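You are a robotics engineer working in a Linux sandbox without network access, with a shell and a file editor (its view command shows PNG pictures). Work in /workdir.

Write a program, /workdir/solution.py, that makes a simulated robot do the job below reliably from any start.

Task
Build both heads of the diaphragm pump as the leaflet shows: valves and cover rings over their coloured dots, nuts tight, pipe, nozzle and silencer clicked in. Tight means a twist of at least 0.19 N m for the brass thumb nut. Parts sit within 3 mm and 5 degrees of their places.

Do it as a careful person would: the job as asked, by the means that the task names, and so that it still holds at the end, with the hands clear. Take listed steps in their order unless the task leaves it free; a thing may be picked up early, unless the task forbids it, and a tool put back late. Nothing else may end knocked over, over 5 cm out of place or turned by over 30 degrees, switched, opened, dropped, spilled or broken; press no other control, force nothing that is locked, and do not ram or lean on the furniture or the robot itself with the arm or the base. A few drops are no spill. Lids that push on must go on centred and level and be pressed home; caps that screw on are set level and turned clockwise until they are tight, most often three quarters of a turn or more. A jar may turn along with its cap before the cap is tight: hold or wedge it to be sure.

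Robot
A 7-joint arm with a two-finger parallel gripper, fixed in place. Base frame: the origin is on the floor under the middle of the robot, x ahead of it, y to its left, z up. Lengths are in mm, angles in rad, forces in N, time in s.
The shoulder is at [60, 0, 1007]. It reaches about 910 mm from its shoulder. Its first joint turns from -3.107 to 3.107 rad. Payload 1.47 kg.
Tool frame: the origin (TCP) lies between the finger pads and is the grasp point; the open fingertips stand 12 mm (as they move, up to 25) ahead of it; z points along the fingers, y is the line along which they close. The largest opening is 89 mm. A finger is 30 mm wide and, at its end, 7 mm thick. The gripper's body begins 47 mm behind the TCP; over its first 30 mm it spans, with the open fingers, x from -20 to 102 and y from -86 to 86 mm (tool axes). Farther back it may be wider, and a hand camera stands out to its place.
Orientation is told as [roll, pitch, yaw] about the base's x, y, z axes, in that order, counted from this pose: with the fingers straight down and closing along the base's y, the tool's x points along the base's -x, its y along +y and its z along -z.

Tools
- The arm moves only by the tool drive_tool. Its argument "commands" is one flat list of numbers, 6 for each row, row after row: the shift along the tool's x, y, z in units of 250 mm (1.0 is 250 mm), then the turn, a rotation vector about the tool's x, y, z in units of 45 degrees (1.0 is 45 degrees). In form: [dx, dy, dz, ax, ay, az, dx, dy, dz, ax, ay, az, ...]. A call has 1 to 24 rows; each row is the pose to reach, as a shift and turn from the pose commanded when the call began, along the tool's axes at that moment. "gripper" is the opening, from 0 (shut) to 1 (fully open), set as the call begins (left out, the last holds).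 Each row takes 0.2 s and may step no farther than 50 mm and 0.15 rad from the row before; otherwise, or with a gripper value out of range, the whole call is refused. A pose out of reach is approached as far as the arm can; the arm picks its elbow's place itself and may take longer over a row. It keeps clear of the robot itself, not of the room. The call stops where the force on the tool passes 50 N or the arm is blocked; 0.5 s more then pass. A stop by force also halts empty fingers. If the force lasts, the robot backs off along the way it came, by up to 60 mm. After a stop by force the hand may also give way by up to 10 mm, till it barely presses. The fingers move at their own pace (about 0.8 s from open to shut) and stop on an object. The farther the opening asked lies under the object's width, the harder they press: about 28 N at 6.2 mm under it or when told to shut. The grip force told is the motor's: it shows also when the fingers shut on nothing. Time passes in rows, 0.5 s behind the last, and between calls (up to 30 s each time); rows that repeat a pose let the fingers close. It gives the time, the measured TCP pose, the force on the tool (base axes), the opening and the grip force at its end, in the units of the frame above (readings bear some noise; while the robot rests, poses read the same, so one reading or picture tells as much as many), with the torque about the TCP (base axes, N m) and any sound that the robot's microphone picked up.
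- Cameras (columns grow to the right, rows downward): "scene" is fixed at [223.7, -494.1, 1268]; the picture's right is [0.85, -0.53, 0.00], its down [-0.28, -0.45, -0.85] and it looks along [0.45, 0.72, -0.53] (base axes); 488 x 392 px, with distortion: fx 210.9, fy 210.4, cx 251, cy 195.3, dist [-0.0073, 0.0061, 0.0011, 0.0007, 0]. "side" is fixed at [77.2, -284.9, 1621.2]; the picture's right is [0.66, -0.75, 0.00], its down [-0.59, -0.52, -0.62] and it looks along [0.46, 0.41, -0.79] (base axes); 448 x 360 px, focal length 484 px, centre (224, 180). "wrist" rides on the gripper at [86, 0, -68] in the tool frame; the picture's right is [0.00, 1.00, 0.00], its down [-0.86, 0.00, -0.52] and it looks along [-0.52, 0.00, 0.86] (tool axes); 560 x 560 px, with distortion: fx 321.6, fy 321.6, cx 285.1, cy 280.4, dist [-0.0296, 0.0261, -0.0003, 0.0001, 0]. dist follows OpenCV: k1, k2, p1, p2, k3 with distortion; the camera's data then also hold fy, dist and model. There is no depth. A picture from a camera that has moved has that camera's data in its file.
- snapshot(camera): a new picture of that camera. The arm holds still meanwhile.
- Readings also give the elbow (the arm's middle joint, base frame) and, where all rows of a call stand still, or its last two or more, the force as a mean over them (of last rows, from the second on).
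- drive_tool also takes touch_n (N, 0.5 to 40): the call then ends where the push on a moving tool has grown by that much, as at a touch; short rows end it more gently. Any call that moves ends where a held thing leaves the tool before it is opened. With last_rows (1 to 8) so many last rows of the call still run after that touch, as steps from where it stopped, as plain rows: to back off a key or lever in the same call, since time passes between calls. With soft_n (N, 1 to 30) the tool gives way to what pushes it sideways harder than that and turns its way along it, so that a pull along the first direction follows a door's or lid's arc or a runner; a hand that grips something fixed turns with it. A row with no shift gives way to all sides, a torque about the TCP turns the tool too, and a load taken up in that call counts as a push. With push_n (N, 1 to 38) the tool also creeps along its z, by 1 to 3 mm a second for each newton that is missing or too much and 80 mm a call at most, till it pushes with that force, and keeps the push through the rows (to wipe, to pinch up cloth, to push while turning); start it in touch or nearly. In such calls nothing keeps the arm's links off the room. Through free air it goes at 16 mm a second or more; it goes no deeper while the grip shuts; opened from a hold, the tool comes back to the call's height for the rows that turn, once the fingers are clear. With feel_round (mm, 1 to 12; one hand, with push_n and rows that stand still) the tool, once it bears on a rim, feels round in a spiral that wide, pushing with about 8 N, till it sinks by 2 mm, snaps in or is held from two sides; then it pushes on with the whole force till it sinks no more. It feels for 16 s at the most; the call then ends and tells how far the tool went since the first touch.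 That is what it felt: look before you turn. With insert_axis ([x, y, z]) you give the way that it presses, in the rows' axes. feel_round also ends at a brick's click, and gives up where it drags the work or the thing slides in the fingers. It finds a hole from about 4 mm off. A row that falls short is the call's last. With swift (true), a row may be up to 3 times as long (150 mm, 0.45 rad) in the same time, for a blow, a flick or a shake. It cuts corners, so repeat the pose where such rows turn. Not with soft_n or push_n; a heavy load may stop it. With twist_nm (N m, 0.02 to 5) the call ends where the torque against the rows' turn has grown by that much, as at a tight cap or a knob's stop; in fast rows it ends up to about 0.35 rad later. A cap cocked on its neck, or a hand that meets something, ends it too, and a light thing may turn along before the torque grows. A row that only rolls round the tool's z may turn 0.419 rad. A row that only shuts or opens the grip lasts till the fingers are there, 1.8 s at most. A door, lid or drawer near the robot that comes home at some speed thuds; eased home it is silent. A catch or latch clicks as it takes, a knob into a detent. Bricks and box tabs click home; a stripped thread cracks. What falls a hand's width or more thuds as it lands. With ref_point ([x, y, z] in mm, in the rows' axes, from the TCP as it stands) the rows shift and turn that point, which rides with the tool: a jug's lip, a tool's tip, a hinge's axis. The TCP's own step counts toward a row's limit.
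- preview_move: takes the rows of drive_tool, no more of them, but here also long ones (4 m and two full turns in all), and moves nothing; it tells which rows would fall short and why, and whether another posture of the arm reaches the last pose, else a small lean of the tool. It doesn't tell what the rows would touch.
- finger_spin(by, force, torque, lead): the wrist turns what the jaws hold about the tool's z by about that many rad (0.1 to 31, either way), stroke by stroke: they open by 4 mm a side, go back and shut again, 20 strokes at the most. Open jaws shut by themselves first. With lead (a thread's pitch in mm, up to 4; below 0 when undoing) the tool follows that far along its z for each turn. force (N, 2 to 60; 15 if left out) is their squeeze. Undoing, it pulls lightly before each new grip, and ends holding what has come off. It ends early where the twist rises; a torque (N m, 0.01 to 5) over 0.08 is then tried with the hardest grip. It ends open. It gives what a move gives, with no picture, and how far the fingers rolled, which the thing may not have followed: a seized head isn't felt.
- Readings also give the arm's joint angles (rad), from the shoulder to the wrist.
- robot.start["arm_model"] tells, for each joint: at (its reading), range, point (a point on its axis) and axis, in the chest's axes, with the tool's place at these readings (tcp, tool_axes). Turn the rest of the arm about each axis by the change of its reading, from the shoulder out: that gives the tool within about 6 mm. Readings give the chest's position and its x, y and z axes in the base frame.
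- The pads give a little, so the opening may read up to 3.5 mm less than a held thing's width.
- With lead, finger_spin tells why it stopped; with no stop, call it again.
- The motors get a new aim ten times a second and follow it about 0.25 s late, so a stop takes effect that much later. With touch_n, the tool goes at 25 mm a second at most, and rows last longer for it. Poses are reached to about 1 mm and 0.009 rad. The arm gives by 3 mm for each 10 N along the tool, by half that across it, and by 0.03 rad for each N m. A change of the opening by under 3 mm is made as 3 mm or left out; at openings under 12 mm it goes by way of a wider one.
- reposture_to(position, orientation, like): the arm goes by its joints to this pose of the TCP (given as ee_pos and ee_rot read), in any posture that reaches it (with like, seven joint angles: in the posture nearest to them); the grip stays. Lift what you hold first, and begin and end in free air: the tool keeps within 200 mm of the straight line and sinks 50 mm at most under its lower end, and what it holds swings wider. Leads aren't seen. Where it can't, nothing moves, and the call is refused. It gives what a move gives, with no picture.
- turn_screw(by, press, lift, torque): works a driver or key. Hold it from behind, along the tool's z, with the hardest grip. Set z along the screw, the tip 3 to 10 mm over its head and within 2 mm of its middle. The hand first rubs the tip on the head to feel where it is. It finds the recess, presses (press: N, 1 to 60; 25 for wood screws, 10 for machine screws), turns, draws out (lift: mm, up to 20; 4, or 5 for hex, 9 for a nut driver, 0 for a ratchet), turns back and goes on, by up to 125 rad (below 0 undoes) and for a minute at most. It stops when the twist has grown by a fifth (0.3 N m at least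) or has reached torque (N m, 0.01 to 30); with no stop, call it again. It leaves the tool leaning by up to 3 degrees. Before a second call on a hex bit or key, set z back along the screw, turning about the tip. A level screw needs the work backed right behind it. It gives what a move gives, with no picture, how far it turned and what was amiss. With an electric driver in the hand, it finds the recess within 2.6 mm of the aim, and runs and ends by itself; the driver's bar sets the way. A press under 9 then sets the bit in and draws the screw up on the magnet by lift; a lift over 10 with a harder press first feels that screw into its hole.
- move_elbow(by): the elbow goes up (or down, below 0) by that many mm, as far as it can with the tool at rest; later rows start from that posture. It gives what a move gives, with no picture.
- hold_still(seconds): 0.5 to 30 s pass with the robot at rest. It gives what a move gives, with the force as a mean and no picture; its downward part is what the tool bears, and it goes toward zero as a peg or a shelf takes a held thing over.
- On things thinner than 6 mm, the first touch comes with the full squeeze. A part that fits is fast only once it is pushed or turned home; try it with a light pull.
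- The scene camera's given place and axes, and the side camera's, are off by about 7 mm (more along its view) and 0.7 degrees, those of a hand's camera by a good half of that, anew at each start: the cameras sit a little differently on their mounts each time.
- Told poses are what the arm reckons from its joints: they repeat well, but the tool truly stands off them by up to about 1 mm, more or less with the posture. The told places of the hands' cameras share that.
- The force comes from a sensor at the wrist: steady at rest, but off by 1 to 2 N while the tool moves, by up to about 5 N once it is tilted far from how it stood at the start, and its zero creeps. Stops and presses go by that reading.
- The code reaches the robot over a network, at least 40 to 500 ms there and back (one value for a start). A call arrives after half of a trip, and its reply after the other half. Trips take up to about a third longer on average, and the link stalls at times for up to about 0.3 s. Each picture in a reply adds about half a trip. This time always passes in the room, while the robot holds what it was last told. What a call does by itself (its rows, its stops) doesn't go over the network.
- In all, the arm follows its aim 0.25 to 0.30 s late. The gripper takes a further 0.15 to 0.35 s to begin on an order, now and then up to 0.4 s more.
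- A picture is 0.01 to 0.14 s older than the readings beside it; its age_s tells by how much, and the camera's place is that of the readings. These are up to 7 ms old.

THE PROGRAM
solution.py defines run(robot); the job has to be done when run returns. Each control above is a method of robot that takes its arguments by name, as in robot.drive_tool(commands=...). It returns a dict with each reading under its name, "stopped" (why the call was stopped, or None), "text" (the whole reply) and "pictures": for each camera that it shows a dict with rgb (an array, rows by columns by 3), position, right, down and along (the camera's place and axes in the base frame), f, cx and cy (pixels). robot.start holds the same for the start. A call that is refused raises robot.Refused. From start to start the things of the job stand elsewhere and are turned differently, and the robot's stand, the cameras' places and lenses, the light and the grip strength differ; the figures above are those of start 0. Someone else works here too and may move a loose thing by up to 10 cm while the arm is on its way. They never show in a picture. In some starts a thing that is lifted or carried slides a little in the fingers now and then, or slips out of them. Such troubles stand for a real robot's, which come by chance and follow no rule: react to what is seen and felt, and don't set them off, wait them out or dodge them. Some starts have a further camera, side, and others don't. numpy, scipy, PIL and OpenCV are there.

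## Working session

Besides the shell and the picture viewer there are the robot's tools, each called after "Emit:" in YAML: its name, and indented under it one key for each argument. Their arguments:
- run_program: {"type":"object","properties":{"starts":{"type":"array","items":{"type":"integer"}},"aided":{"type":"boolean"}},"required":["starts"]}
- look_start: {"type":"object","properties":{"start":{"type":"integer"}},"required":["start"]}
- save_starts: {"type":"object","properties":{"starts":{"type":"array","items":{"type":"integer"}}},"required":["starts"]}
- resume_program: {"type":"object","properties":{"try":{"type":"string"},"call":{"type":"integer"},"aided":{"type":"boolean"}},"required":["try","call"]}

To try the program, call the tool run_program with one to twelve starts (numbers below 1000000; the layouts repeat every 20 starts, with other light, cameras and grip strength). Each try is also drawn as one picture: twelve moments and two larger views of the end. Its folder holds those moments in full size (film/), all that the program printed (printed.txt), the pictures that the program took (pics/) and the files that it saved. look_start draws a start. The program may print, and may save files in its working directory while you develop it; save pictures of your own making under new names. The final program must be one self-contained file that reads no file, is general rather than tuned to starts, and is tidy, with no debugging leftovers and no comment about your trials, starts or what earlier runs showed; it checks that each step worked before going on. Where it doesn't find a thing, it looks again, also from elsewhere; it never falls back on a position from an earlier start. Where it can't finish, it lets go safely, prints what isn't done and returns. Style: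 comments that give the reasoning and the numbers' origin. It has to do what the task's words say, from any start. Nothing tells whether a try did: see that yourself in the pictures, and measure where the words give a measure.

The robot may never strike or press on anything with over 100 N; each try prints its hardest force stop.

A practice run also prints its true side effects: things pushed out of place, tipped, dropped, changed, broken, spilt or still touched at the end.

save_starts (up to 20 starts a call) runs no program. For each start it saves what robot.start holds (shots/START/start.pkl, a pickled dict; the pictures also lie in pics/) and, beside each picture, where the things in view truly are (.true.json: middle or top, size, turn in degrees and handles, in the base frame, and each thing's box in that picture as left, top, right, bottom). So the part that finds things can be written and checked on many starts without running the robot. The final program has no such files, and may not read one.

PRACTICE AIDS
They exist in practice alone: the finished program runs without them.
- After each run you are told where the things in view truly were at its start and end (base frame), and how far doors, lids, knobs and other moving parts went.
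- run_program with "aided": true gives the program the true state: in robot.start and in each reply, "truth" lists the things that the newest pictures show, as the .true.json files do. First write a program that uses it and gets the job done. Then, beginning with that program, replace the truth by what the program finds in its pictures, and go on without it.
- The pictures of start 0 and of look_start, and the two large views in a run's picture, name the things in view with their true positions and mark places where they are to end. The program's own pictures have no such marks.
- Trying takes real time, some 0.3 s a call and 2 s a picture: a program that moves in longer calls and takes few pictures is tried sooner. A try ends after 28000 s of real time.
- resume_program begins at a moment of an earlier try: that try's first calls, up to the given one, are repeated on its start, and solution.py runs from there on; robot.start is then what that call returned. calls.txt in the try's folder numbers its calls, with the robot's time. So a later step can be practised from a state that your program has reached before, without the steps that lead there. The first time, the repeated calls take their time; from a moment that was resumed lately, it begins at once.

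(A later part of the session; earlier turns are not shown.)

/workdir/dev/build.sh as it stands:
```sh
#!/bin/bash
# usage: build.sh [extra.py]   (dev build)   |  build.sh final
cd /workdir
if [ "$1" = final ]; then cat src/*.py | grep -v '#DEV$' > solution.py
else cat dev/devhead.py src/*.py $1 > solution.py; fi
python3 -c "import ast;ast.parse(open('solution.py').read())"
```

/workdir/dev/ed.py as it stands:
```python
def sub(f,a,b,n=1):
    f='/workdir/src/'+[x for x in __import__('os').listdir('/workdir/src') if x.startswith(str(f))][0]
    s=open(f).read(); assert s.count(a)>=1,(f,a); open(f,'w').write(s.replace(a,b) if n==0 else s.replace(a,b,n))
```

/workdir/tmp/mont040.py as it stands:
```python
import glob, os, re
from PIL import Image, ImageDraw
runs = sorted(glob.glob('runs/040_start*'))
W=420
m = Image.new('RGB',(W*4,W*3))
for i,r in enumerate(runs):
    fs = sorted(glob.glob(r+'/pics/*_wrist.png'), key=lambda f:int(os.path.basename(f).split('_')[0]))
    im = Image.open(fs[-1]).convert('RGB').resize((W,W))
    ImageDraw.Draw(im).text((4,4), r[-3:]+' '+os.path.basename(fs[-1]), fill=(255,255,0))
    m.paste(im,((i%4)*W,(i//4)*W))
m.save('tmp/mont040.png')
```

```bash
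cd /workdir && grep -v "   drive\|   swing\|    offset\|   check" runs/042_start273/log.txt | cut -c1-200 | tail -50; ls runs/042_start273/*.jpg
```

```text
[141] map [('blue c', [558.0, -362.0]), ('silver', [588.0, -247.0]), ('thumb ', [407.0, 131.0]), ('thumb ', [434.0, 209.0]), ('thumb ', [397.0, 30.0]), ('thumb ', [485.0, 199.0]), ('green ', [687.0, 2
[141]    candidate [482.18 344.3 ] -0.0 1.112
[141]    likely green valve [(0.31, [482.0, 344.0, 721.0]), (0.3, [484.0, 345.0, 721.0]), (0.27, [482.0, 342.0, 721.0]), (0.02, [606.0, 108.0, 745.0]), (-0.23, [560.0, -88.0, 799.0])]
[181]    located green valve [(array([483.72, 344.67, 727.92]), 90, 0.75, 1019), (array([483.74, 344.65, 727.92]), 90, 0.74, 1022)]
[181] EXAMINED green valve [482.18 344.3  720.65] [483.72 344.67 727.29] 90.0 0.751 1019 5 True
[181]    aside plan 0 11.561 11.075 14 [array([167.,  51.,  -0.]), array([ 90., -28.,  -0.])]
[181] ASIDE green valve [493.48 342.49] [ 440.   -261.99] [90.   11.46]
[192] seen green valve [ 0.44  0.07 -0.    0.   -0.   -0.16] 0.753 199 grip [ 1.57 -0.68  0.  ] 26
[196] TROUBLE the fingers met something on their way to the green valve
[226]    case? [535.18 -29.29] 179.883 0.836 [-1.27  0.78  4.48]
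[226]    leaflet [(array([705.,  -9.]), 1.38), (array([709.,  13.]), 1.09), (array([704., -34.]), 1.08), (array([713.,  40.]), 1.07), (array([701., -61.]), 1.07), (array([722., 114.]), 0.91), (array([
[226] map [('blue c', [558.0, -362.0]), ('silver', [588.0, -247.0]), ('thumb ', [407.0, 131.0]), ('thumb ', [434.0, 209.0]), ('thumb ', [397.0, 30.0]), ('thumb ', [485.0, 199.0]), ('green ', [687.0, 2
[226]    candidate [481.36 342.91] 0.0 1.106
[226]    likely green valve [(0.31, [481.0, 343.0, 721.0]), (0.3, [484.0, 345.0, 721.0]), (0.27, [480.0, 342.0, 721.0]), (0.09, [606.0, 106.0, 745.0]), (0.0, [614.0, 122.0, 737.0])]
[266]    located green valve [(array([483.68, 344.65, 727.96]), 90, 0.74, 1021), (array([483.68, 344.65, 727.96]), 90, 0.74, 1020)]
[266] EXAMINED green valve [481.36 342.91 720.65] [483.68 344.65 727.29] 90.0 0.743 1021 5 True
[266]    aside plan 1 10.374 2.948 20 [array([ 77., -29.,  -0.]), array([135.,  -6.,   0.])]
[266] ASIDE green valve [493.45 342.47] [ 447.07 -252.93] [90. 90.]
[273] seen green valve [ 1.44 -0.49 -0.   -0.    0.   -2.13] 0.699 223 grip [-0.11 -0.    1.57] 32
[278] gripped [-0.08  0.06  0.2  -0.    0.   -0.61] 0.662 20.0 [-0.9 -0.2  0.8]
[280] closed [-0.38 -0.24 -0.    0.   -0.    0.53] 0.57
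[297]   tipped? [-0.02  0.03 -0.42 -0.   -0.36  0.01] 0.763 0.78
[297] in hand [-0.01  0.03 -0.41] [-0.01 -0.    0.01] 0.78 113
[298] put down [ 0.12  0.04 -0.33] [-0.7  0.3  0.6]
[338]    located green valve [(array([ 439.39, -259.53,  727.83]), 90, 0.73, 1035), (array([ 439.4 , -259.52,  727.82]), 90, 0.73, 1031)]
[338] EXAMINED green valve [ 440.11 -259.95  720.65] [ 439.39 -259.53  727.29] 90.0 0.733 1035 5 True
[338]    aside plan 0 11.561 3.203 14 [array([-134.,   51.,   -0.]), array([ 90., -28.,  -0.])]
[338] ASIDE green valve [ 446.39 -252.38] [ 440.   -261.99] [90.   11.46]
[352] seen green valve [ 0.52  0.14 -0.   -0.   -0.    0.31] 0.835 199 grip [ 1.57 -0.68  0.  ] 26
[357] gripped [-0.06 -0.23 -0.66  0.   -0.   -0.34] 0.769 14.0 [-1.6 -0.1  0.8]
[359] closed [-0.03 -0.24  0.   -0.   -0.   -0.74] 0.763
[380]   tipped? [-0.    0.01  0.11 -0.    1.77 -0.01] 0.664 0.709
[380] in hand [-0.   -0.    0.43] [ 0.    0.02 -0.01] 0.709 142
[381] put down [-0.04 -0.08 -0.46] [-0.8 -0.6  1.1]
[424]    located green valve [(array([ 440.38, -264.39,  730.87]), 179, 0.78, 980), (array([ 440.38, -264.42,  730.86]), 1, 0.77, 981)]
[424] EXAMINED green valve [ 440.   -260.07  720.65] [ 440.38 -264.39  730.65] 0.0 0.782 980 5 True
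[424] PART green valve [-69.    0.   80.7] 2.913 1370.6
[432] seen green valve [ 0.04  0.46 -0.   -0.   -0.   -0.  ] 0.667 202 grip [1.57 0.   0.  ] 26
[437] gripped [ 0.02  0.61 -0.89 -0.    0.   -0.  ] 0.643 13.6 [-0.7  0.1  0. ]
[439] closed [ 0.04  0.08 -0.    0.    0.   -0.  ] 0.595
[455]   tipped? [-0.02 -0.03 -0.01  0.01 -0.21  0.  ] 0.778 0.785
[455] in hand [-0.02 -0.04 -0.02] [ 0.01 -0.01  0.  ] 0.785 151
[455] pump [-0.14 -0.06 -0.34  0.   -0.    0.1 ] 0.68 463
[455] guide [-0.1   0.07 -0.   -0.    0.    0.12] 0.699 104
[457] entered [-0.11 -0.17  7.26] [-1.5  0.3  3.7]
[458] lowered [-0.31  0.23  6.56] [ 0.   0.1 -0.2]
[459] felt [-3.71 -0.27  0.36] [-3.1 -0.3  2.8]
[464] pump [ 0.76 -0.19 -0.68 -0.   -0.    0.1 ] 0.704 654
[464] guide [-0.2   0.17 -0.   -0.    0.    0.23] 0.612 100
[464] SEATED green valve [-0.   -0.15] 0.314 0.721 133
runs/042_start273/o0096_examined0.jpg
runs/042_start273/o0096_examined1.jpg
runs/042_start273/o0112_trouble.jpg
runs/042_start273/o0181_examined0.jpg
runs/042_start273/o0181_examined1.jpg
runs/042_start273/o0197_trouble.jpg
runs/042_start273/o0266_examined0.jpg
runs/042_start273/o0266_examined1.jpg
runs/042_start273/o0338_examined0.jpg
runs/042_start273/o0338_examined1.jpg
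runs/042_start273/o0424_examined0.jpg
runs/042_start273/o0424_examined1.jpg
```

```bash
cd /workdir && grep -h "stopped" runs/0[23]*/log.txt runs/04*/log.txt | grep -v TOUCH | sed 's/.*stopped/stopped/' | sed 's/[0-9.]\+/N/g' | cut -c1-110 | sort | uniq -c | sort -rn | head -12; grep -n "stopped" runs/0[23]*/log.txt | grep -v TOUCH | grep -i "force\|50 N\|block" | cut -c1-260 | tail -12
```

```text
    361 stopped in row N: it sank and bears again, or is held from two sides
    274 stopped: the twist at the wrist rose to the torque asked for
      9 stopped in row N: the force on the tool changed by as much as was asked; the commanded pose now lies on the ro
      2 stopped in row N: the force on the tool passed its limit at N N (the readings are from after the stop)
      1 stopped: the force on the tool passed its limit at N N (the readings are from after the stop); the commanded p
      1 stopped: the force on the tool passed its limit at N N (the readings are from after the stop)
      1 stopped in row N: the held thing left the tool; the commanded pose is now the measured one
      1 stopped in row N: the held thing left the tool
runs/026_start161/log.txt:103:[87] TROUBLE a move was stopped: stopped in row 1: the force on the tool changed by as much as was asked; the commanded pose now lies on the row's line, as far along as the tool got
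runs/026_start161/log.txt:106:[91] TROUBLE a move was stopped: stopped in row 3: the force on the tool changed by as much as was asked; the commanded pose now lies on the row's line, as far along as the tool got
runs/026_start161/log.txt:109:[95] TROUBLE a move was stopped: stopped in row 3: the force on the tool changed by as much as was asked; the commanded pose now lies on the row's line, as far along as the tool got
runs/026_start161/log.txt:112:[99] TROUBLE a move was stopped: stopped in row 3: the force on the tool changed by as much as was asked; the commanded pose now lies on the row's line, as far along as the tool got
runs/026_start161/log.txt:115:[103] TROUBLE a move was stopped: stopped in row 2: the force on the tool changed by as much as was asked; the commanded pose now lies on the row's line, as far along as the tool got
runs/026_start161/log.txt:118:[107] TROUBLE a move was stopped: stopped in row 2: the force on the tool changed by as much as was asked; the commanded pose now lies on the row's line, as far along as the tool got
runs/028_start206/log.txt:1136:[948]    drive 2 {} [ 533.61 -126.88  872.97] [ 3.17 -1.12  9.3 ] [ 0.9 -0.2 -0.3] 11.9 [-0.15  2.1  -0.26] heard: snap | stopped in row 2: the force on the tool passed its limit at 50 N (the readings are from after the stop)
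runs/028_start207/log.txt:515:[426] TROUBLE a move was stopped: stopped in row 6: the force on the tool changed by as much as was asked; the commanded pose now lies on the row's line, as far along as the tool got
runs/028_start209/log.txt:969:[813]    swing [438.45 292.15 817.7 ] [ 0.19 -1.23  0.65] 22.4 [-0.02 -0.    0.01  0.01 -0.01 -0.01  0.  ] 1806.1 stopped: the force on the tool passed its limit at 50 N (the readings are from after the stop)
runs/028_start209/log.txt:970:[813] TROUBLE a move was stopped: the force on the tool passed its limit at 50 N (the readings are from after the stop); the commanded pose is now the measured one
runs/028_start212/log.txt:1088:[936] TROUBLE a move was stopped: stopped in row 6: the force on the tool changed by as much as was asked; the commanded pose now lies on the row's line, as far along as the tool got
runs/034_start238/log.txt:1356:[1191]    drive 2 {} [586.68 325.17 872.95] [ 5.59  3.55 20.  ] [0.8 0.8 0.5] 12.2 [-0.03  1.58  1.34] heard: snap | stopped in row 2: the force on the tool passed its limit at 50 N (the readings are from after the stop)
```

```bash
cd /workdir && python3 - <<'EOF'
import re
for s in (274,285,275,277):
    L=[l.split() for l in open(f'runs/040_start{s}/calls.txt') if re.match(r'\d',l)]
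    t=[float(l[1]) for l in L]
    # runs of consecutive drive_tool calls near the end (presses)
    out=[];i=0
    while i<len(L):
        j=i
        while j<len(L) and L[j][3]=='drive_tool': j+=1
        if j-i>12: out.append((i+1,j-i,[round(t[k]-t[k-1],1) for k in range(i,j)]))
        i=max(j,i+1)
    print(s,len(L))
    for o in out: print('  ',o)
EOF
```

```text
274 1268
   (1097, 20, [2.3, 2.8, 2.8, 1.0, 1.0, 1.0, 1.0, 1.0, 1.0, 1.0, 1.0, 1.0, 1.0, 1.0, 1.0, 1.0, 1.0, 1.0, 1.2, 1.8])
   (1119, 19, [1.9, 1.8, 3.2, 1.0, 1.0, 1.0, 1.0, 1.0, 1.0, 1.0, 1.0, 1.0, 1.0, 1.0, 1.0, 1.0, 1.5, 1.3, 1.2])
   (1171, 35, [2.3, 2.7, 10.5, 1.0, 1.0, 1.0, 1.0, 1.0, 1.0, 1.0, 1.1, 1.0, 1.0, 1.0, 1.0, 1.1, 1.0, 1.1, 0.9, 1.0, 1.1, 1.0, 1.0, 1.0, 1.0, 1.0, 1.0, 1.0, 1.0, 1.0, 1.0, 1.0, 1.0, 1.3, 2.0])
   (1243, 23, [2.3, 2.8, 1.7, 3.1, 1.0, 1.0, 1.0, 1.0, 1.0, 1.0, 1.0, 1.0, 1.0, 1.0, 1.0, 1.0, 1.0, 1.0, 1.0, 1.0, 1.0, 1.2, 2.1])
285 867
   (690, 22, [2.4, 2.7, 6.8, 1.1, 1.1, 1.1, 1.1, 1.1, 1.1, 1.0, 1.1, 1.1, 1.1, 1.1, 1.1, 1.1, 1.1, 1.1, 1.1, 1.1, 1.2, 1.9])
   (714, 21, [1.8, 1.9, 3.3, 1.1, 1.1, 1.1, 1.1, 1.1, 1.1, 1.1, 1.0, 1.1, 1.1, 1.1, 1.1, 1.1, 1.1, 1.1, 1.5, 1.7, 1.3])
   (764, 20, [2.4, 2.8, 2.0, 17.1, 1.1, 1.1, 1.1, 1.1, 1.1, 1.1, 1.1, 1.1, 1.1, 1.0, 1.1, 1.1, 1.1, 1.3, 1.3, 2.1])
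   (822, 21, [2.4, 2.9, 7.4, 1.1, 1.1, 1.1, 1.1, 1.1, 1.1, 1.1, 1.1, 1.0, 1.1, 1.1, 1.1, 1.1, 1.1, 1.1, 1.1, 1.8, 2.1])
   (845, 20, [2.0, 2.1, 2.5, 1.1, 1.1, 1.1, 1.1, 1.1, 1.0, 1.1, 1.1, 1.1, 1.1, 1.1, 1.1, 1.1, 1.1, 1.3, 1.7, 1.2])
275 880
   (702, 23, [2.4, 2.4, 7.5, 1.0, 1.1, 1.0, 1.1, 1.1, 1.0, 1.1, 1.0, 1.1, 1.1, 1.0, 1.1, 1.1, 1.0, 1.1, 1.0, 1.1, 1.1, 1.2, 1.9])
   (727, 17, [1.8, 1.9, 3.2, 1.1, 1.1, 1.0, 1.1, 1.0, 1.1, 1.1, 1.0, 1.1, 1.1, 1.0, 1.5, 1.4, 1.3])
   (774, 25, [2.3, 2.9, 2.0, 1.0, 1.1, 1.0, 1.1, 1.1, 1.0, 1.1, 1.0, 1.1, 1.1, 1.0, 1.1, 1.1, 1.0, 1.1, 1.0, 1.1, 1.1, 1.0, 1.1, 1.8, 2.1])
   (835, 20, [2.3, 2.9, 2.9, 1.0, 1.1, 1.0, 1.1, 1.1, 1.0, 1.1, 1.1, 1.0, 1.1, 1.0, 1.1, 1.1, 1.0, 1.1, 1.0, 2.1])
   (857, 21, [2.0, 1.9, 2.7, 1.0, 1.1, 1.1, 1.0, 1.1, 1.1, 1.0, 1.1, 1.0, 1.1, 1.1, 1.0, 1.1, 1.0, 1.1, 1.5, 1.4, 1.3])
277 882
   (691, 20, [2.7, 2.5, 2.8, 1.3, 1.2, 1.3, 1.3, 1.3, 1.2, 1.3, 1.3, 1.3, 1.3, 1.3, 1.2, 1.3, 1.2, 1.3, 1.4, 2.1])
   (713, 23, [2.1, 2.0, 3.6, 1.2, 1.3, 1.2, 1.3, 1.2, 1.2, 1.3, 1.2, 1.3, 1.2, 1.3, 1.3, 1.2, 1.3, 1.2, 1.3, 1.2, 1.7, 1.6, 1.6])
   (771, 28, [2.7, 3.1, 2.1, 17.3, 1.2, 1.2, 1.3, 1.2, 1.3, 1.2, 1.3, 1.2, 1.3, 1.3, 1.2, 1.4, 1.3, 1.2, 1.3, 1.3, 1.2, 1.3, 1.3, 1.3, 1.2, 1.3, 1.9, 2.2])
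   (834, 21, [2.6, 3.1, 3.4, 1.3, 1.3, 1.2, 1.3, 1.2, 1.3, 1.3, 1.2, 1.3, 1.2, 1.2, 1.3, 1.3, 1.2, 1.2, 1.3, 1.6, 2.2])
   (857, 23, [2.3, 2.0, 3.1, 1.2, 1.3, 1.3, 1.2, 1.3, 1.2, 1.3, 1.3, 1.2, 1.3, 1.2, 1.3, 1.3, 1.3, 1.2, 1.3, 1.2, 1.7, 1.9, 1.4])
```

```bash
cd /workdir && python3 - <<'EOF'
import sys; sys.path.insert(0,'/workdir/dev')
from ed import sub
sub(50,'''        # The top allows for the 2 mm by which a touch overshoots.
''','''        # A leaning finger may have touched 2 mm above its lowest corner.
''')
EOF
dev/build.sh final && diff solution.py tmp/final_040.py; cp solution.py tmp/final_043.py; awk 'length>120' solution.py | wc -l; python3 -m pyflakes solution.py 2>/dev/null | head; grep -n "DEV\|log(\|overlay\|open(" solution.py
```

```text
1255,1264d1254
< def blocks_under(tool, gap):
<     """The shape and pose of what has stopped the fingers: a block under each tip, since it may have been either."""
<     pose, points, solids = frame(yaw=tool_angles(tool)[0]), fingertip_points(gap), []
<     for side in SIDES:
<         tip = apply(inverse(pose) @ tool, points[side * points[:, 1] > 0])
<         # A leaning finger may have touched 2 mm above its lowest corner.
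<         solids += box((*tip.min(axis=0)[:2], 0), (*tip.max(axis=0)[:2], tip[:, 2].min() + 2))
<     return Shape([], solids), pose
< 
< 
1410d1399
<         self.blocks = []            # what has stopped the fingers on their way to it, in turn
1572,1573c1561
<         """A first stop of the fingers may come from a stale map; a later one shows a thing that isn't on it."""
<         return Site(part.kind, part.pose, self.obstacles(part, fitted) + part.blocks[1:], self.z, spent=self.spent)
---
>         return Site(part.kind, part.pose, self.obstacles(part, fitted), self.z, spent=self.spent)
1672c1660
<     def ways_out(self, site, obstacles):
---
>     def ways_out(self, site):
1675,1676c1663,1664
<         It may glide along what it lies against, but not into it, nor away from the work area, round
<         which other jobs' things lie. Across its axis, a round part would roll out from under the fingers.
---
>         It may glide along what it lies against, but not into it, nor out of the work area.
>         Across its axis, a round part would roll out from under the fingers.
1679c1667
<         least_room, least_depth = clearance(skin, obstacles, 1) - 1.5, min(self.depth_inside(site.target), 15) - 2
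---
>         least_room, least_depth = clearance(skin, site.obstacles, 1) - 1.5, min(self.depth_inside(site.target), 15) - 2
1684c1672
<                 room, end = clearance(skin + length * way, obstacles, 50), site.target + length * way
---
>                 room, end = clearance(skin + length * way, site.obstacles, 50), site.target + length * way
1687c1675
<                 strain = max(abs(radius_of(frame(*end)) - 460) - 180, 0) + max(15 - self.depth_inside(end), 0)
---
>                 strain = max(abs(radius_of(frame(*end)) - 460) - 180, 0)
1692,1695c1680
<         """The tool's poses before and after it drags the part by its top, or None.
< 
<         Blocks that were felt bar only the hand, since half of them aren't there.
<         """
---
>         """The tool's poses before and after it drags the part by its top, or None."""
1698c1683
<         for (merit, shift), (cost, start) in product(self.ways_out(site, self.obstacles(part)), starts):
---
>         for (merit, shift), (cost, start) in product(self.ways_out(site), starts):
1731c1716
< PATIENCE = 24                   # moves in a row that fit no part; a trouble counts as three
---
> PATIENCE = 20                   # moves in a row that fit no part; a trouble counts as three
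1948c1933
<         part.pose, part.is_fast, part.blocks, arm.holds = pose, False, [], True
---
>         part.pose, part.is_fast, arm.holds = pose, False, True
1966d1950
<             part.blocks.append(blocks_under(arm.pose, grip.opening))
0
668:    tones = np.concatenate([np.log(view.rgb[:400:6, ::6].reshape(-1, 3) + 8) for view in views])
691:        layer = np.log(sample(cv2.GaussianBlur(view.rgb, (0, 0), cell / 4), pixels, cv2.INTER_LINEAR) + 8)
723:        wanted, window = shade_and_hue(np.log(shrunk(colours) / 100), pattern.weights), shrunk(window)
902:            redness += sign * np.mean(shade_and_hue(np.log(colours + 8), (1, 1, 1))[..., 1])
```

Emit:
run_program:
  starts: [288,289,290,291,292,293,294,295,296,297,298,299]

```text
start 288: the program ran to its end; ended at 2145 s after 886 calls; force stops 0; side effects: none; picture: runs/043_start288/film.png
truly, at the start (base frame, mm): pump crankcase middle [436.0, 60.0, 784.0], turned -4.0 degrees; black diaphragm middle [501.0, 397.0, 736.0], turned -87.0 degrees; cream valve block middle [355.0, -92.0, 732.0], turned 89.0 degrees; green check valve middle [334.0, 195.0, 730.0], turned -33.0 degrees; red check valve middle [379.0, 277.0, 730.0], turned 180.0 degrees; blue head cover middle [638.0, -221.0, 734.0], turned -80.0 degrees; black diaphragm middle [505.0, 333.0, 736.0], turned -87.0 degrees; cream valve block middle [401.0, -221.0, 732.0], turned -5.0 degrees; green check valve middle [596.0, 209.0, 730.0], turned -122.0 degrees; red check valve middle [629.0, 109.0, 730.0], turned -170.0 degrees; silver head cover middle [493.0, -104.0, 734.0], turned -117.0 degrees; brass thumb nut middle [350.0, 237.0, 727.0], turned 118.0 degrees; brass thumb nut middle [514.0, 200.0, 727.0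], turned -58.0 degrees; brass thumb nut middle [378.0, 334.0, 727.0], turned 61.0 degrees; brass thumb nut middle [366.0, 393.0, 727.0], turned -28.0 degrees; copper bridge pipe middle [451.0, 311.0, 751.0], turned -87.0 degrees
truly, at the end (base frame, mm): pump crankcase middle [436.0, 60.0, 784.0], turned -4.0 degrees; black diaphragm middle [488.0, 7.0, 785.0], turned -41.0 degrees; cream valve block middle [379.0, 14.0, 798.0], turned 176.0 degrees; green check valve middle [364.0, 15.0, 811.0], turned -37.0 degrees; red check valve middle [392.0, 13.0, 811.0], turned 131.0 degrees; blue head cover middle [379.0, 14.0, 824.0], turned -4.0 degrees; black diaphragm middle [378.0, 14.0, 785.0], turned -11.0 degrees; cream valve block middle [488.0, 6.0, 798.0], turned 176.0 degrees; green check valve middle [474.0, 8.0, 811.0], turned -164.0 degrees; red check valve middle [502.0, 6.0, 811.0], turned -46.0 degrees; silver head cover middle [488.0, 7.0, 824.0], turned -4.0 degrees; brass thumb nut middle [375.0, -21.0, 845.0], turned 58.0 degrees; brass thumb nut middle [485.0, -29.0, 845.0], turned -141.0 degrees; brass thumb nut middle [490.0, 42.0, 845.0], turned 38.0 degrees; brass thumb nut middle [380.0, 49.0, 845.0], turned -80.0 degrees; copper bridge pipe middle [433.0, 10.0, 852.0], turned 176.0 degrees

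start 289: the program ran to its end; ended at 1872 s after 867 calls; force stops 0; side effects: none; picture: runs/043_start289/film.png
truly, at the start (base frame, mm): pump crankcase middle [450.0, 65.0, 784.0], turned 89.0 degrees; black diaphragm middle [458.0, 385.0, 736.0], turned -87.0 degrees; cream valve block middle [283.0, -10.0, 732.0], turned 53.0 degrees; green check valve middle [286.0, 191.0, 730.0], turned 18.0 degrees; red check valve middle [511.0, 200.0, 730.0], turned -144.0 degrees; blue head cover middle [542.0, -174.0, 734.0], turned -97.0 degrees; black diaphragm middle [462.0, 321.0, 736.0], turned -87.0 degrees; cream valve block middle [243.0, 110.0, 732.0], turned 6.0 degrees; green check valve middle [325.0, 343.0, 730.0], turned -146.0 degrees; red check valve middle [445.0, 180.0, 730.0], turned 170.0 degrees; silver head cover middle [392.0, -111.0, 734.0], turned -88.0 degrees; brass thumb nut middle [533.0, 418.0, 727.0], turned -87.0 degrees; brass thumb nut middle [282.0, 368.0, 727.0], turned 124.0 degrees; brass thumb nut middle [222.0, 296.0, 727.0], turned -154.0 degrees; brass thumb nut middle [243.0, 511.0, 727.0], turned -167.0 degrees; copper bridge pipe middle [408.0, 299.0, 751.0], turned -87.0 degrees
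truly, at the end (base frame, mm): pump crankcase middle [450.0, 65.0, 784.0], turned 89.0 degrees; black diaphragm middle [500.0, 120.0, 785.0], turned -113.0 degrees; cream valve block middle [500.0, 120.0, 798.0], turned 88.0 degrees; green check valve middle [500.0, 106.0, 811.0], turned 71.0 degrees; red check valve middle [501.0, 134.0, 811.0], turned 127.0 degrees; blue head cover middle [500.0, 10.0, 824.0], turned 89.0 degrees; black diaphragm middle [499.0, 10.0, 785.0], turned -83.0 degrees; cream valve block middle [500.0, 10.0, 798.0], turned -91.0 degrees; green check valve middle [500.0, -4.0, 811.0], turned 124.0 degrees; red check valve middle [500.0, 24.0, 811.0], turned 64.0 degrees; silver head cover middle [501.0, 120.0, 824.0], turned 89.0 degrees; brass thumb nut middle [535.0, 9.0, 845.0], turned -144.0 degrees; brass thumb nut middle [464.0, 10.0, 845.0], turned 56.0 degrees; brass thumb nut middle [536.0, 119.0, 845.0], turned 155.0 degrees; brass thumb nut middle [465.0, 120.0, 845.0], turned 132.0 degrees; copper bridge pipe middle [500.0, 65.0, 852.0], turned -91.0 degrees

start 290: the program ran to its end; ended at 2159 s after 925 calls; force stops 0; side effects: none; picture: runs/043_start290/film.png
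truly, at the start (base frame, mm): pump crankcase middle [554.0, -16.0, 784.0], turned -88.0 degrees; black diaphragm middle [507.0, 315.0, 736.0], turned -74.0 degrees; cream valve block middle [389.0, -54.0, 732.0], turned 8.0 degrees; green check valve middle [391.0, 271.0, 730.0], turned 146.0 degrees; red check valve middle [462.0, 376.0, 730.0], turned 67.0 degrees; blue head cover middle [640.0, -274.0, 734.0], turned -65.0 degrees; black diaphragm middle [524.0, 254.0, 736.0], turned -74.0 degrees; cream valve block middle [496.0, -284.0, 732.0], turned 63.0 degrees; green check valve middle [353.0, 63.0, 730.0], turned 147.0 degrees; red check valve middle [640.0, 133.0, 730.0], turned -71.0 degrees; silver head cover middle [466.0, -178.0, 734.0], turned -106.0 degrees; brass thumb nut middle [640.0, 179.0, 727.0], turned 137.0 degrees; brass thumb nut middle [523.0, 403.0, 727.0], turned 140.0 degrees; brass thumb nut middle [351.0, 205.0, 727.0], turned 32.0 degrees; brass thumb nut middle [417.0, 106.0, 727.0], turned 137.0 degrees; copper bridge pipe middle [476.0, 221.0, 751.0], turned -74.0 degrees
truly, at the end (base frame, mm): pump crankcase middle [554.0, -16.0, 784.0], turned -88.0 degrees; black diaphragm middle [502.0, 37.0, 785.0], turned -103.0 degrees; cream valve block middle [502.0, 38.0, 798.0], turned 93.0 degrees; green check valve middle [506.0, -59.0, 811.0], turned 18.0 degrees; red check valve middle [503.0, 24.0, 811.0], turned 84.0 degrees; blue head cover middle [502.0, 37.0, 824.0], turned -87.0 degrees; black diaphragm middle [507.0, -73.0, 785.0], turned -95.0 degrees; cream valve block middle [506.0, -73.0, 798.0], turned 92.0 degrees; green check valve middle [502.0, 52.0, 811.0], turned 127.0 degrees; red check valve middle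 [507.0, -87.0, 811.0], turned -137.0 degrees; silver head cover middle [507.0, -73.0, 824.0], turned -88.0 degrees; brass thumb nut middle [471.0, -74.0, 845.0], turned 73.0 degrees; brass thumb nut middle [542.0, -71.0, 845.0], turned 85.0 degrees; brass thumb nut middle [466.0, 36.0, 845.0], turned -21.0 degrees; brass thumb nut middle [537.0, 39.0, 845.0], turned -150.0 degrees; copper bridge pipe middle [505.0, -18.0, 852.0], turned 92.0 degrees
Trouble: the blue cover is no longer where it was seen. Looking again.

start 291: the program ran to its end; ended at 1868 s after 857 calls; force stops 0; side effects: none; picture: runs/043_start291/film.png
truly, at the start (base frame, mm): pump crankcase middle [654.0, -41.0, 784.0], turned -6.0 degrees; black diaphragm middle [650.0, 251.0, 736.0], turned -90.0 degrees; cream valve block middle [482.0, -21.0, 732.0], turned 27.0 degrees; green check valve middle [532.0, 307.0, 730.0], turned -126.0 degrees; red check valve middle [442.0, 205.0, 730.0], turned 133.0 degrees; blue head cover middle [581.0, -311.0, 734.0], turned -108.0 degrees; black diaphragm middle [650.0, 187.0, 736.0], turned -90.0 degrees; cream valve block middle [460.0, -269.0, 732.0], turned -162.0 degrees; green check valve middle [452.0, 87.0, 730.0], turned -102.0 degrees; red check valve middle [746.0, 125.0, 730.0], turned 102.0 degrees; silver head cover middle [572.0, -195.0, 734.0], turned -87.0 degrees; brass thumb nut middle [631.0, 344.0, 727.0], turned -78.0 degrees; brass thumb nut middle [505.0, 159.0, 727.0], turned -161.0 degrees; brass thumb nut middle [528.0, 237.0, 727.0], turned 23.0 degrees; brass thumb nut middle [477.0, -112.0, 727.0], turned 34.0 degrees; copper bridge pipe middle [595.0, 168.0, 751.0], turned -90.0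 degrees
truly, at the end (base frame, mm): pump crankcase middle [654.0, -41.0, 784.0], turned -6.0 degrees; black diaphragm middle [704.0, -96.0, 785.0], turned 158.0 degrees; cream valve block middle [595.0, -84.0, 798.0], turned -6.0 degrees; green check valve middle [580.0, -83.0, 811.0], turned -170.0 degrees; red check valve middle [717.0, -98.0, 811.0], turned 96.0 degrees; blue head cover middle [595.0, -84.0, 824.0], turned -6.0 degrees; black diaphragm middle [594.0, -84.0, 785.0], turned -179.0 degrees; cream valve block middle [703.0, -97.0, 798.0], turned 173.0 degrees; green check valve middle [689.0, -95.0, 811.0], turned 146.0 degrees; red check valve middle [608.0, -86.0, 811.0], turned -40.0 degrees; silver head cover middle [704.0, -96.0, 824.0], turned -6.0 degrees; brass thumb nut middle [700.0, -132.0, 845.0], turned -133.0 degrees; brass thumb nut middle [590.0, -120.0, 845.0], turned 156.0 degrees; brass thumb nut middle [598.0, -49.0, 845.0], turned -5.0 degrees; brass thumb nut middle [707.0, -61.0, 845.0], turned 53.0 degrees; copper bridge pipe middle [649.0, -90.0, 852.0], turned 174.0 degrees

start 292: the program ran to its end; ended at 2148 s after 1044 calls; force stops 0; side effects: none; picture: runs/043_start292/film.png
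truly, at the start (base frame, mm): pump crankcase middle [580.0, 37.0, 784.0], turned 78.0 degrees; black diaphragm middle [661.0, 318.0, 736.0], turned -108.0 degrees; cream valve block middle [401.0, -135.0, 732.0], turned 129.0 degrees; green check valve middle [540.0, 430.0, 730.0], turned 128.0 degrees; red check valve middle [497.0, 231.0, 730.0], turned -128.0 degrees; blue head cover middle [623.0, -213.0, 734.0], turned -102.0 degrees; black diaphragm middle [641.0, 257.0, 736.0], turned -108.0 degrees; cream valve block middle [446.0, -241.0, 732.0], turned -69.0 degrees; green check valve middle [704.0, 411.0, 730.0], turned -156.0 degrees; red check valve middle [414.0, 256.0, 730.0], turned -170.0 degrees; silver head cover middle [545.0, -129.0, 734.0], turned -90.0 degrees; brass thumb nut middle [802.0, 308.0, 727.0], turned -3.0 degrees; brass thumb nut middle [496.0, 429.0, 727.0], turned 86.0 degrees; brass thumb nut middle [450.0, 214.0, 727.0], turned 109.0 degrees; brass thumb nut middle [398.0, 306.0, 727.0], turned -163.0 degrees; copper bridge pipe middle [583.0, 255.0, 751.0], turned -108.0 degrees
truly, at the end (base frame, mm): pump crankcase middle [580.0, 37.0, 784.0], turned 78.0 degrees; black diaphragm middle [640.0, 81.0, 785.0], turned -124.0 degrees; cream valve block middle [618.0, -27.0, 798.0], turned 78.0 degrees; green check valve middle [615.0, -41.0, 811.0], turned -177.0 degrees; red check valve middle [620.0, -13.0, 811.0], turned -169.0 degrees; blue head cover middle [617.0, -27.0, 824.0], turned 78.0 degrees; black diaphragm middle [617.0, -27.0, 785.0], turned -88.0 degrees; cream valve block middle [640.0, 81.0, 798.0], turned -101.0 degrees; green check valve middle [637.0, 67.0, 811.0], turned -78.0 degrees; red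 check valve middle [643.0, 94.0, 811.0], turned 95.0 degrees; silver head cover middle [641.0, 81.0, 824.0], turned 78.0 degrees; brass thumb nut middle [582.0, -20.0, 845.0], turned 66.0 degrees; brass thumb nut middle [675.0, 73.0, 845.0], turned 41.0 degrees; brass thumb nut middle [605.0, 88.0, 845.0], turned 72.0 degrees; brass thumb nut middle [652.0, -34.0, 845.0], turned 137.0 degrees; copper bridge pipe middle [629.0, 27.0, 852.0], turned -102.0 degrees
Trouble: the part slipped out of the fingers. Looking again.

start 293: the program ran to its end; ended at 1879 s after 817 calls; force stops 0; side effects: none; picture: runs/043_start293/film.png
truly, at the start (base frame, mm): pump crankcase middle [534.0, -79.0, 784.0], turned -180.0 degrees; black diaphragm middle [599.0, 235.0, 736.0], turned -84.0 degrees; cream valve block middle [378.0, -223.0, 732.0], turned 60.0 degrees; green check valve middle [355.0, 202.0, 730.0], turned -127.0 degrees; red check valve middle [383.0, -30.0, 730.0], turned -93.0 degrees; blue head cover middle [557.0, -363.0, 734.0], turned -74.0 degrees; black diaphragm middle [606.0, 171.0, 736.0], turned -84.0 degrees; cream valve block middle [433.0, -353.0, 732.0], turned 80.0 degrees; green check valve middle [684.0, 283.0, 730.0], turned 85.0 degrees; red check valve middle [489.0, 144.0, 730.0], turned -86.0 degrees; silver head cover middle [586.0, -248.0, 734.0], turned -110.0 degrees; brass thumb nut middle [483.0, 199.0, 727.0], turned 1.0 degrees; brass thumb nut middle [406.0, 130.0, 727.0], turned 104.0 degrees; brass thumb nut middle [431.0, 208.0, 727.0], turned -1.0 degrees; brass thumb nut middle [396.0, 29.0, 727.0], turned -8.0 degrees; copper bridge pipe middle [553.0, 146.0, 751.0], turned -84.0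 degrees
truly, at the end (base frame, mm): pump crankcase middle [534.0, -79.0, 784.0], turned -180.0 degrees; black diaphragm middle [589.0, -29.0, 785.0], turned 174.0 degrees; cream valve block middle [479.0, -29.0, 798.0], turned 0.0 degrees; green check valve middle [603.0, -29.0, 811.0], turned -165.0 degrees; red check valve middle [465.0, -29.0, 811.0], turned 177.0 degrees; blue head cover middle [589.0, -29.0, 824.0], turned -180.0 degrees; black diaphragm middle [479.0, -29.0, 785.0], turned -173.0 degrees; cream valve block middle [590.0, -29.0, 798.0], turned 0.0 degrees; green check valve middle [493.0, -29.0, 811.0], turned 62.0 degrees; red check valve middle [576.0, -29.0, 811.0], turned 169.0 degrees; silver head cover middle [479.0, -29.0, 824.0], turned 180.0 degrees; brass thumb nut middle [479.0, 6.0, 845.0], turned -27.0 degrees; brass thumb nut middle [589.0, 6.0, 845.0], turned 68.0 degrees; brass thumb nut middle [479.0, -65.0, 845.0], turned -56.0 degrees; brass thumb nut middle [589.0, -65.0, 845.0], turned -32.0 degrees; copper bridge pipe middle [534.0, -29.0, 852.0], turned -180.0 degrees

start 294: the program ran to its end; ended at 2181 s after 886 calls; force stops 0; side effects: none; picture: runs/043_start294/film.png
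truly, at the start (base frame, mm): pump crankcase middle [553.0, -93.0, 784.0], turned -4.0 degrees; black diaphragm middle [578.0, 207.0, 736.0], turned -90.0 degrees; cream valve block middle [397.0, -78.0, 732.0], turned 177.0 degrees; green check valve middle [429.0, 136.0, 730.0], turned 101.0 degrees; red check valve middle [418.0, 39.0, 730.0], turned 176.0 degrees; blue head cover middle [616.0, -359.0, 734.0], turned -94.0 degrees; black diaphragm middle [578.0, 143.0, 736.0], turned -90.0 degrees; cream valve block middle [367.0, -351.0, 732.0], turned 93.0 degrees; green check valve middle [311.0, -61.0, 730.0], turned 179.0 degrees; red check valve middle [338.0, -206.0, 730.0], turned 45.0 degrees; silver head cover middle [554.0, -268.0, 734.0], turned -97.0 degrees; brass thumb nut middle [395.0, 223.0, 727.0], turned 5.0 degrees; brass thumb nut middle [341.0, 45.0, 727.0], turned -132.0 degrees; brass thumb nut middle [455.0, 83.0, 727.0], turned 20.0 degrees; brass thumb nut middle [361.0, 142.0, 727.0], turned 83.0 degrees; copper bridge pipe middle [523.0, 124.0, 751.0], turned -90.0 degrees
truly, at the end (base frame, mm): pump crankcase middle [553.0, -93.0, 784.0], turned -4.0 degrees; black diaphragm middle [604.0, -147.0, 785.0], turned 161.0 degrees; cream valve block middle [494.0, -139.0, 798.0], turned 177.0 degrees; green check valve middle [481.0, -138.0, 811.0], turned 75.0 degrees; red check valve middle [509.0, -140.0, 811.0], turned 75.0 degrees; blue head cover middle [495.0, -139.0, 824.0], turned -4.0 degrees; black diaphragm middle [494.0, -139.0, 785.0], turned -176.0 degrees; cream valve block middle [604.0, -147.0, 798.0], turned -4.0 degrees; green check valve middle [590.0, -146.0, 811.0], turned -171.0 degrees; red check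 valve middle [618.0, -148.0, 811.0], turned -13.0 degrees; silver head cover middle [604.0, -147.0, 824.0], turned -4.0 degrees; brass thumb nut middle [492.0, -174.0, 845.0], turned -44.0 degrees; brass thumb nut middle [601.0, -182.0, 845.0], turned -166.0 degrees; brass thumb nut middle [606.0, -111.0, 845.0], turned -18.0 degrees; brass thumb nut middle [497.0, -104.0, 845.0], turned 36.0 degrees; copper bridge pipe middle [550.0, -143.0, 852.0], turned 176.0 degrees

start 295: the program ran to its end; ended at 2167 s after 889 calls; force stops 0; side effects: none; picture: runs/043_start295/film.png
truly, at the start (base frame, mm): pump crankcase middle [595.0, -41.0, 784.0], turned -91.0 degrees; black diaphragm middle [618.0, 281.0, 736.0], turned -91.0 degrees; cream valve block middle [403.0, -202.0, 732.0], turned 167.0 degrees; green check valve middle [548.0, 355.0, 730.0], turned 127.0 degrees; red check valve middle [483.0, 102.0, 730.0], turned -7.0 degrees; blue head cover middle [664.0, -336.0, 734.0], turned -79.0 degrees; black diaphragm middle [617.0, 217.0, 736.0], turned -91.0 degrees; cream valve block middle [433.0, -319.0, 732.0], turned 104.0 degrees; green check valve middle [357.0, 67.0, 730.0], turned 38.0 degrees; red check valve middle [687.0, 329.0, 730.0], turned -77.0 degrees; silver head cover middle [590.0, -204.0, 734.0], turned -117.0 degrees; brass thumb nut middle [387.0, 109.0, 727.0], turned -10.0 degrees; brass thumb nut middle [403.0, -1.0, 727.0], turned 101.0 degrees; brass thumb nut middle [484.0, -238.0, 727.0], turned 137.0 degrees; brass thumb nut middle [796.0, 243.0, 727.0], turned 106.0 degrees; copper bridge pipe middle [562.0, 199.0, 751.0], turned -91.0 degrees
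truly, at the end (base frame, mm): pump crankcase middle [595.0, -41.0, 784.0], turned -91.0 degrees; black diaphragm middle [546.0, 16.0, 785.0], turned -114.0 degrees; cream valve block middle [546.0, 16.0, 798.0], turned -91.0 degrees; green check valve middle [547.0, 30.0, 811.0], turned 171.0 degrees; red check valve middle [547.0, 1.0, 811.0], turned -93.0 degrees; blue head cover middle [547.0, 15.0, 824.0], turned -91.0 degrees; black diaphragm middle [545.0, -95.0, 785.0], turned -98.0 degrees; cream valve block middle [545.0, -95.0, 798.0], turned 88.0 degrees; green check valve middle [545.0, -81.0, 811.0], turned 22.0 degrees; red check valve middle [544.0, -109.0, 811.0], turned 163.0 degrees; silver head cover middle [545.0, -95.0, 824.0], turned -91.0 degrees; brass thumb nut middle [509.0, -94.0, 845.0], turned -45.0 degrees; brass thumb nut middle [580.0, -96.0, 845.0], turned 37.0 degrees; brass thumb nut middle [582.0, 14.0, 845.0], turned 154.0 degrees; brass thumb nut middle [511.0, 16.0, 845.0], turned 87.0 degrees; copper bridge pipe middle [546.0, -40.0, 852.0], turned 89.0 degrees

start 296: the program ran to its end; ended at 4310 s after 2263 calls; force stops 0; side effects: none; picture: runs/043_start296/film.png
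truly, at the start (base frame, mm): pump crankcase middle [552.0, 10.0, 784.0], turned 162.0 degrees; black diaphragm middle [678.0, 307.0, 736.0], turned -90.0 degrees; cream valve block middle [466.0, -158.0, 732.0], turned -86.0 degrees; green check valve middle [595.0, 371.0, 730.0], turned -6.0 degrees; red check valve middle [483.0, 223.0, 730.0], turned -96.0 degrees; blue head cover middle [552.0, -282.0, 734.0], turned -101.0 degrees; black diaphragm middle [678.0, 243.0, 736.0], turned -90.0 degrees; cream valve block middle [745.0, -68.0, 732.0], turned -16.0 degrees; green check valve middle [528.0, 224.0, 730.0], turned 109.0 degrees; red check valve middle [412.0, 170.0, 730.0], turned -71.0 degrees; silver head cover middle [669.0, -189.0, 734.0], turned -88.0 degrees; brass thumb nut middle [837.0, 309.0, 727.0], turned -78.0 degrees; brass thumb nut middle [751.0, 370.0, 727.0], turned 140.0 degrees; brass thumb nut middle [487.0, 354.0, 727.0], turned 37.0 degrees; brass thumb nut middle [740.0, 20.0, 727.0], turned -180.0 degrees; copper bridge pipe middle [623.0, 224.0, 751.0], turned -90.0 degrees
truly, at the end (base frame, mm): pump crankcase middle [552.0, 10.0, 784.0], turned 162.0 degrees; black diaphragm middle [619.0, 40.0, 785.0], turned -56.0 degrees; cream valve block middle [515.0, 74.0, 798.0], turned -19.0 degrees; green check valve middle [528.0, 70.0, 811.0], turned -97.0 degrees; red check valve middle [606.0, 44.0, 811.0], turned -10.0 degrees; blue head cover middle [619.0, 40.0, 824.0], turned 162.0 degrees; black diaphragm middle [515.0, 74.0, 785.0], turned -26.0 degrees; cream valve block middle [619.0, 40.0, 798.0], turned -17.0 degrees; green check valve middle [633.0, 36.0, 811.0], turned 159.0 degrees; red check valve middle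 [501.0, 79.0, 811.0], turned -142.0 degrees; silver head cover middle [515.0, 74.0, 824.0], turned 162.0 degrees; brass thumb nut middle [630.0, 74.0, 845.0], turned 92.0 degrees; brass thumb nut middle [608.0, 7.0, 845.0], turned 72.0 degrees; brass thumb nut middle [526.0, 108.0, 845.0], turned -31.0 degrees; brass thumb nut middle [504.0, 41.0, 845.0], turned -158.0 degrees; copper bridge pipe middle [567.0, 57.0, 852.0], turned 161.0 degrees
Trouble: the part slipped out of the fingers. Looking again.
Trouble: the part slipped out of the fingers. Looking again.
Trouble: the red valve is no longer where it was seen. Looking again.
Trouble: the part slipped out of the fingers. Looking again.
Trouble: the part slipped out of the fingers. Looking again.
Trouble: the part slipped out of the fingers. Looking again.
Trouble: the part slipped out of the fingers. Looking again.
Trouble: the part slipped out of the fingers. Looking again.
Trouble: the part slipped out of the fingers. Looking again.

start 297: the program ran to its end; ended at 1930 s after 875 calls; force stops 0; side effects: none; picture: runs/043_start297/film.png
truly, at the start (base frame, mm): pump crankcase middle [600.0, -100.0, 784.0], turned -90.0 degrees; black diaphragm middle [635.0, 188.0, 736.0], turned -85.0 degrees; cream valve block middle [470.0, 49.0, 732.0], turned 78.0 degrees; green check valve middle [495.0, 164.0, 730.0], turned 69.0 degrees; red check valve middle [399.0, -118.0, 730.0], turned 51.0 degrees; blue head cover middle [538.0, -373.0, 734.0], turned -73.0 degrees; black diaphragm middle [641.0, 124.0, 736.0], turned -85.0 degrees; cream valve block middle [431.0, -246.0, 732.0], turned 174.0 degrees; green check valve middle [492.0, 221.0, 730.0], turned 143.0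 degrees; red check valve middle [428.0, 207.0, 730.0], turned 92.0 degrees; silver head cover middle [577.0, -270.0, 734.0], turned -76.0 degrees; brass thumb nut middle [552.0, 256.0, 727.0], turned -17.0 degrees; brass thumb nut middle [628.0, 288.0, 727.0], turned 132.0 degrees; brass thumb nut middle [383.0, -27.0, 727.0], turned -62.0 degrees; brass thumb nut middle [460.0, -141.0, 727.0], turned 44.0 degrees; copper bridge pipe middle [588.0, 100.0, 751.0], turned -85.0 degrees
truly, at the end (base frame, mm): pump crankcase middle [600.0, -100.0, 784.0], turned -90.0 degrees; black diaphragm middle [550.0, -155.0, 785.0], turned -113.0 degrees; cream valve block middle [550.0, -45.0, 798.0], turned 91.0 degrees; green check valve middle [550.0, -141.0, 811.0], turned 50.0 degrees; red check valve middle [551.0, -59.0, 811.0], turned 96.0 degrees; blue head cover middle [551.0, -45.0, 824.0], turned -90.0 degrees; black diaphragm middle [550.0, -44.0, 785.0], turned -98.0 degrees; cream valve block middle [550.0, -155.0, 798.0], turned -90.0 degrees; green check valve middle [550.0, -31.0, 811.0], turned 23.0 degrees; red check valve middle [550.0, -169.0, 811.0], turned -29.0 degrees; silver head cover middle [551.0, -155.0, 824.0], turned -90.0 degrees; brass thumb nut middle [586.0, -45.0, 845.0], turned -95.0 degrees; brass thumb nut middle [515.0, -155.0, 845.0], turned 76.0 degrees; brass thumb nut middle [515.0, -45.0, 845.0], turned -52.0 degrees; brass thumb nut middle [586.0, -155.0, 845.0], turned 175.0 degrees; copper bridge pipe middle [551.0, -100.0, 852.0], turned 90.0 degrees

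start 298: the program ran to its end; ended at 2195 s after 989 calls; force stops 0; side effects: none; picture: runs/043_start298/film.png
truly, at the start (base frame, mm): pump crankcase middle [671.0, 311.0, 784.0], turned -46.0 degrees; black diaphragm middle [474.0, 555.0, 736.0], turned -45.0 degrees; cream valve block middle [664.0, 83.0, 732.0], turned -23.0 degrees; green check valve middle [277.0, 439.0, 730.0], turned 127.0 degrees; red check valve middle [577.0, 379.0, 730.0], turned 68.0 degrees; blue head cover middle [794.0, 38.0, 734.0], turned -45.0 degrees; black diaphragm middle [520.0, 510.0, 736.0], turned -45.0 degrees; cream valve block middle [504.0, 222.0, 732.0], turned 61.0 degrees; green check valve middle [431.0, 286.0, 730.0], turned -118.0 degrees; red check valve middle [243.0, 412.0, 730.0], turned -53.0 degrees; silver head cover middle [816.0, 255.0, 734.0], turned -32.0 degrees; brass thumb nut middle [408.0, 346.0, 727.0], turned -57.0 degrees; brass thumb nut middle [292.0, 485.0, 727.0], turned -41.0 degrees; brass thumb nut middle [644.0, 484.0, 727.0], turned -81.0 degrees; brass thumb nut middle [384.0, 567.0, 727.0], turned -122.0 degrees; copper bridge pipe middle [494.0, 457.0, 751.0], turned -45.0 degrees
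truly, at the end (base frame, mm): pump crankcase middle [671.0, 311.0, 784.0], turned -46.0 degrees; black diaphragm middle [673.0, 237.0, 785.0], turned -62.0 degrees; cream valve block middle [673.0, 236.0, 798.0], turned -47.0 degrees; green check valve middle [588.0, 326.0, 811.0], turned 20.0 degrees; red check valve middle [607.0, 306.0, 811.0], turned -23.0 degrees; blue head cover middle [597.0, 316.0, 824.0], turned -46.0 degrees; black diaphragm middle [597.0, 316.0, 785.0], turned -54.0 degrees; cream valve block middle [597.0, 316.0, 798.0], turned 135.0 degrees; green check valve middle [664.0, 247.0, 811.0], turned -110.0 degrees; red check valve middle [683.0, 226.0, 811.0], turned -171.0 degrees; silver head cover middle [673.0, 237.0, 824.0], turned -46.0 degrees; brass thumb nut middle [699.0, 261.0, 845.0], turned -95.0 degrees; brass thumb nut middle [623.0, 340.0, 845.0], turned -74.0 degrees; brass thumb nut middle [572.0, 291.0, 845.0], turned -102.0 degrees; brass thumb nut middle [648.0, 212.0, 845.0], turned 146.0 degrees; copper bridge pipe middle [636.0, 276.0, 852.0], turned 134.0 degrees
Trouble: the fingers missed the thumb nut. Looking again.

start 299: the program ran to its end; ended at 1974 s after 904 calls; force stops 0; side effects: none; picture: runs/043_start299/film.png
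truly, at the start (base frame, mm): pump crankcase middle [603.0, -78.0, 784.0], turned -88.0 degrees; black diaphragm middle [628.0, 208.0, 736.0], turned -97.0 degrees; cream valve block middle [443.0, -320.0, 732.0], turned -67.0 degrees; green check valve middle [482.0, 88.0, 730.0], turned 163.0 degrees; red check valve middle [388.0, 60.0, 730.0], turned -118.0 degrees; blue head cover middle [580.0, -320.0, 734.0], turned -117.0 degrees; black diaphragm middle [621.0, 144.0, 736.0], turned -97.0 degrees; cream valve block middle [419.0, -134.0, 732.0], turned 23.0 degrees; green check valve middle [484.0, 165.0, 730.0], turned -152.0 degrees; red check valve middle [577.0, 288.0, 730.0], turned -75.0 degrees; silver head cover middle [524.0, -217.0, 734.0], turned -96.0 degrees; brass thumb nut middle [397.0, 282.0, 727.0], turned 32.0 degrees; brass thumb nut middle [411.0, -35.0, 727.0], turned 42.0 degrees; brass thumb nut middle [456.0, 19.0, 727.0], turned 0.0 degrees; brass thumb nut middle [451.0, 239.0, 727.0], turned 25.0 degrees; copper bridge pipe middle [564.0, 132.0, 751.0], turned -97.0 degrees
truly, at the end (base frame, mm): pump crankcase middle [603.0, -78.0, 784.0], turned -88.0 degrees; black diaphragm middle [555.0, -135.0, 785.0], turned -126.0 degrees; cream valve block middle [555.0, -134.0, 798.0], turned -89.0 degrees; green check valve middle [551.0, -10.0, 811.0], turned 149.0 degrees; red check valve middle [556.0, -148.0, 811.0], turned -123.0 degrees; blue head cover middle [552.0, -24.0, 824.0], turned -88.0 degrees; black diaphragm middle [552.0, -24.0, 785.0], turned -96.0 degrees; cream valve block middle [552.0, -24.0, 798.0], turned 93.0 degrees; green check valve middle [555.0, -121.0, 811.0], turned 97.0 degrees; red check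 valve middle [552.0, -38.0, 811.0], turned 148.0 degrees; silver head cover middle [556.0, -134.0, 824.0], turned -88.0 degrees; brass thumb nut middle [520.0, -135.0, 845.0], turned -29.0 degrees; brass thumb nut middle [591.0, -133.0, 845.0], turned 59.0 degrees; brass thumb nut middle [516.0, -26.0, 845.0], turned -131.0 degrees; brass thumb nut middle [587.0, -23.0, 845.0], turned -17.0 degrees; copper bridge pipe middle [554.0, -79.0, 852.0], turned 92.0 degrees
```

```bash
cd /workdir && sed -e 's/040/043/g' tmp/mont040.py > tmp/mont043.py && python3 tmp/mont043.py && for r in runs/043_start*; do echo $r $(grep -c "Not done" $r/printed.txt) $(md5sum < $r/solution.py | cut -c1-8); done; md5sum solution.py
```

```text
runs/043_start288 0 06606ede
runs/043_start289 0 06606ede
runs/043_start290 0 06606ede
runs/043_start291 0 06606ede
runs/043_start292 0 06606ede
runs/043_start293 0 06606ede
runs/043_start294 0 06606ede
runs/043_start295 0 06606ede
runs/043_start296 0 06606ede
runs/043_start297 0 06606ede
runs/043_start298 0 06606ede
runs/043_start299 0 06606ede
06606edef4483d9c6583acda98d88086  solution.py
```

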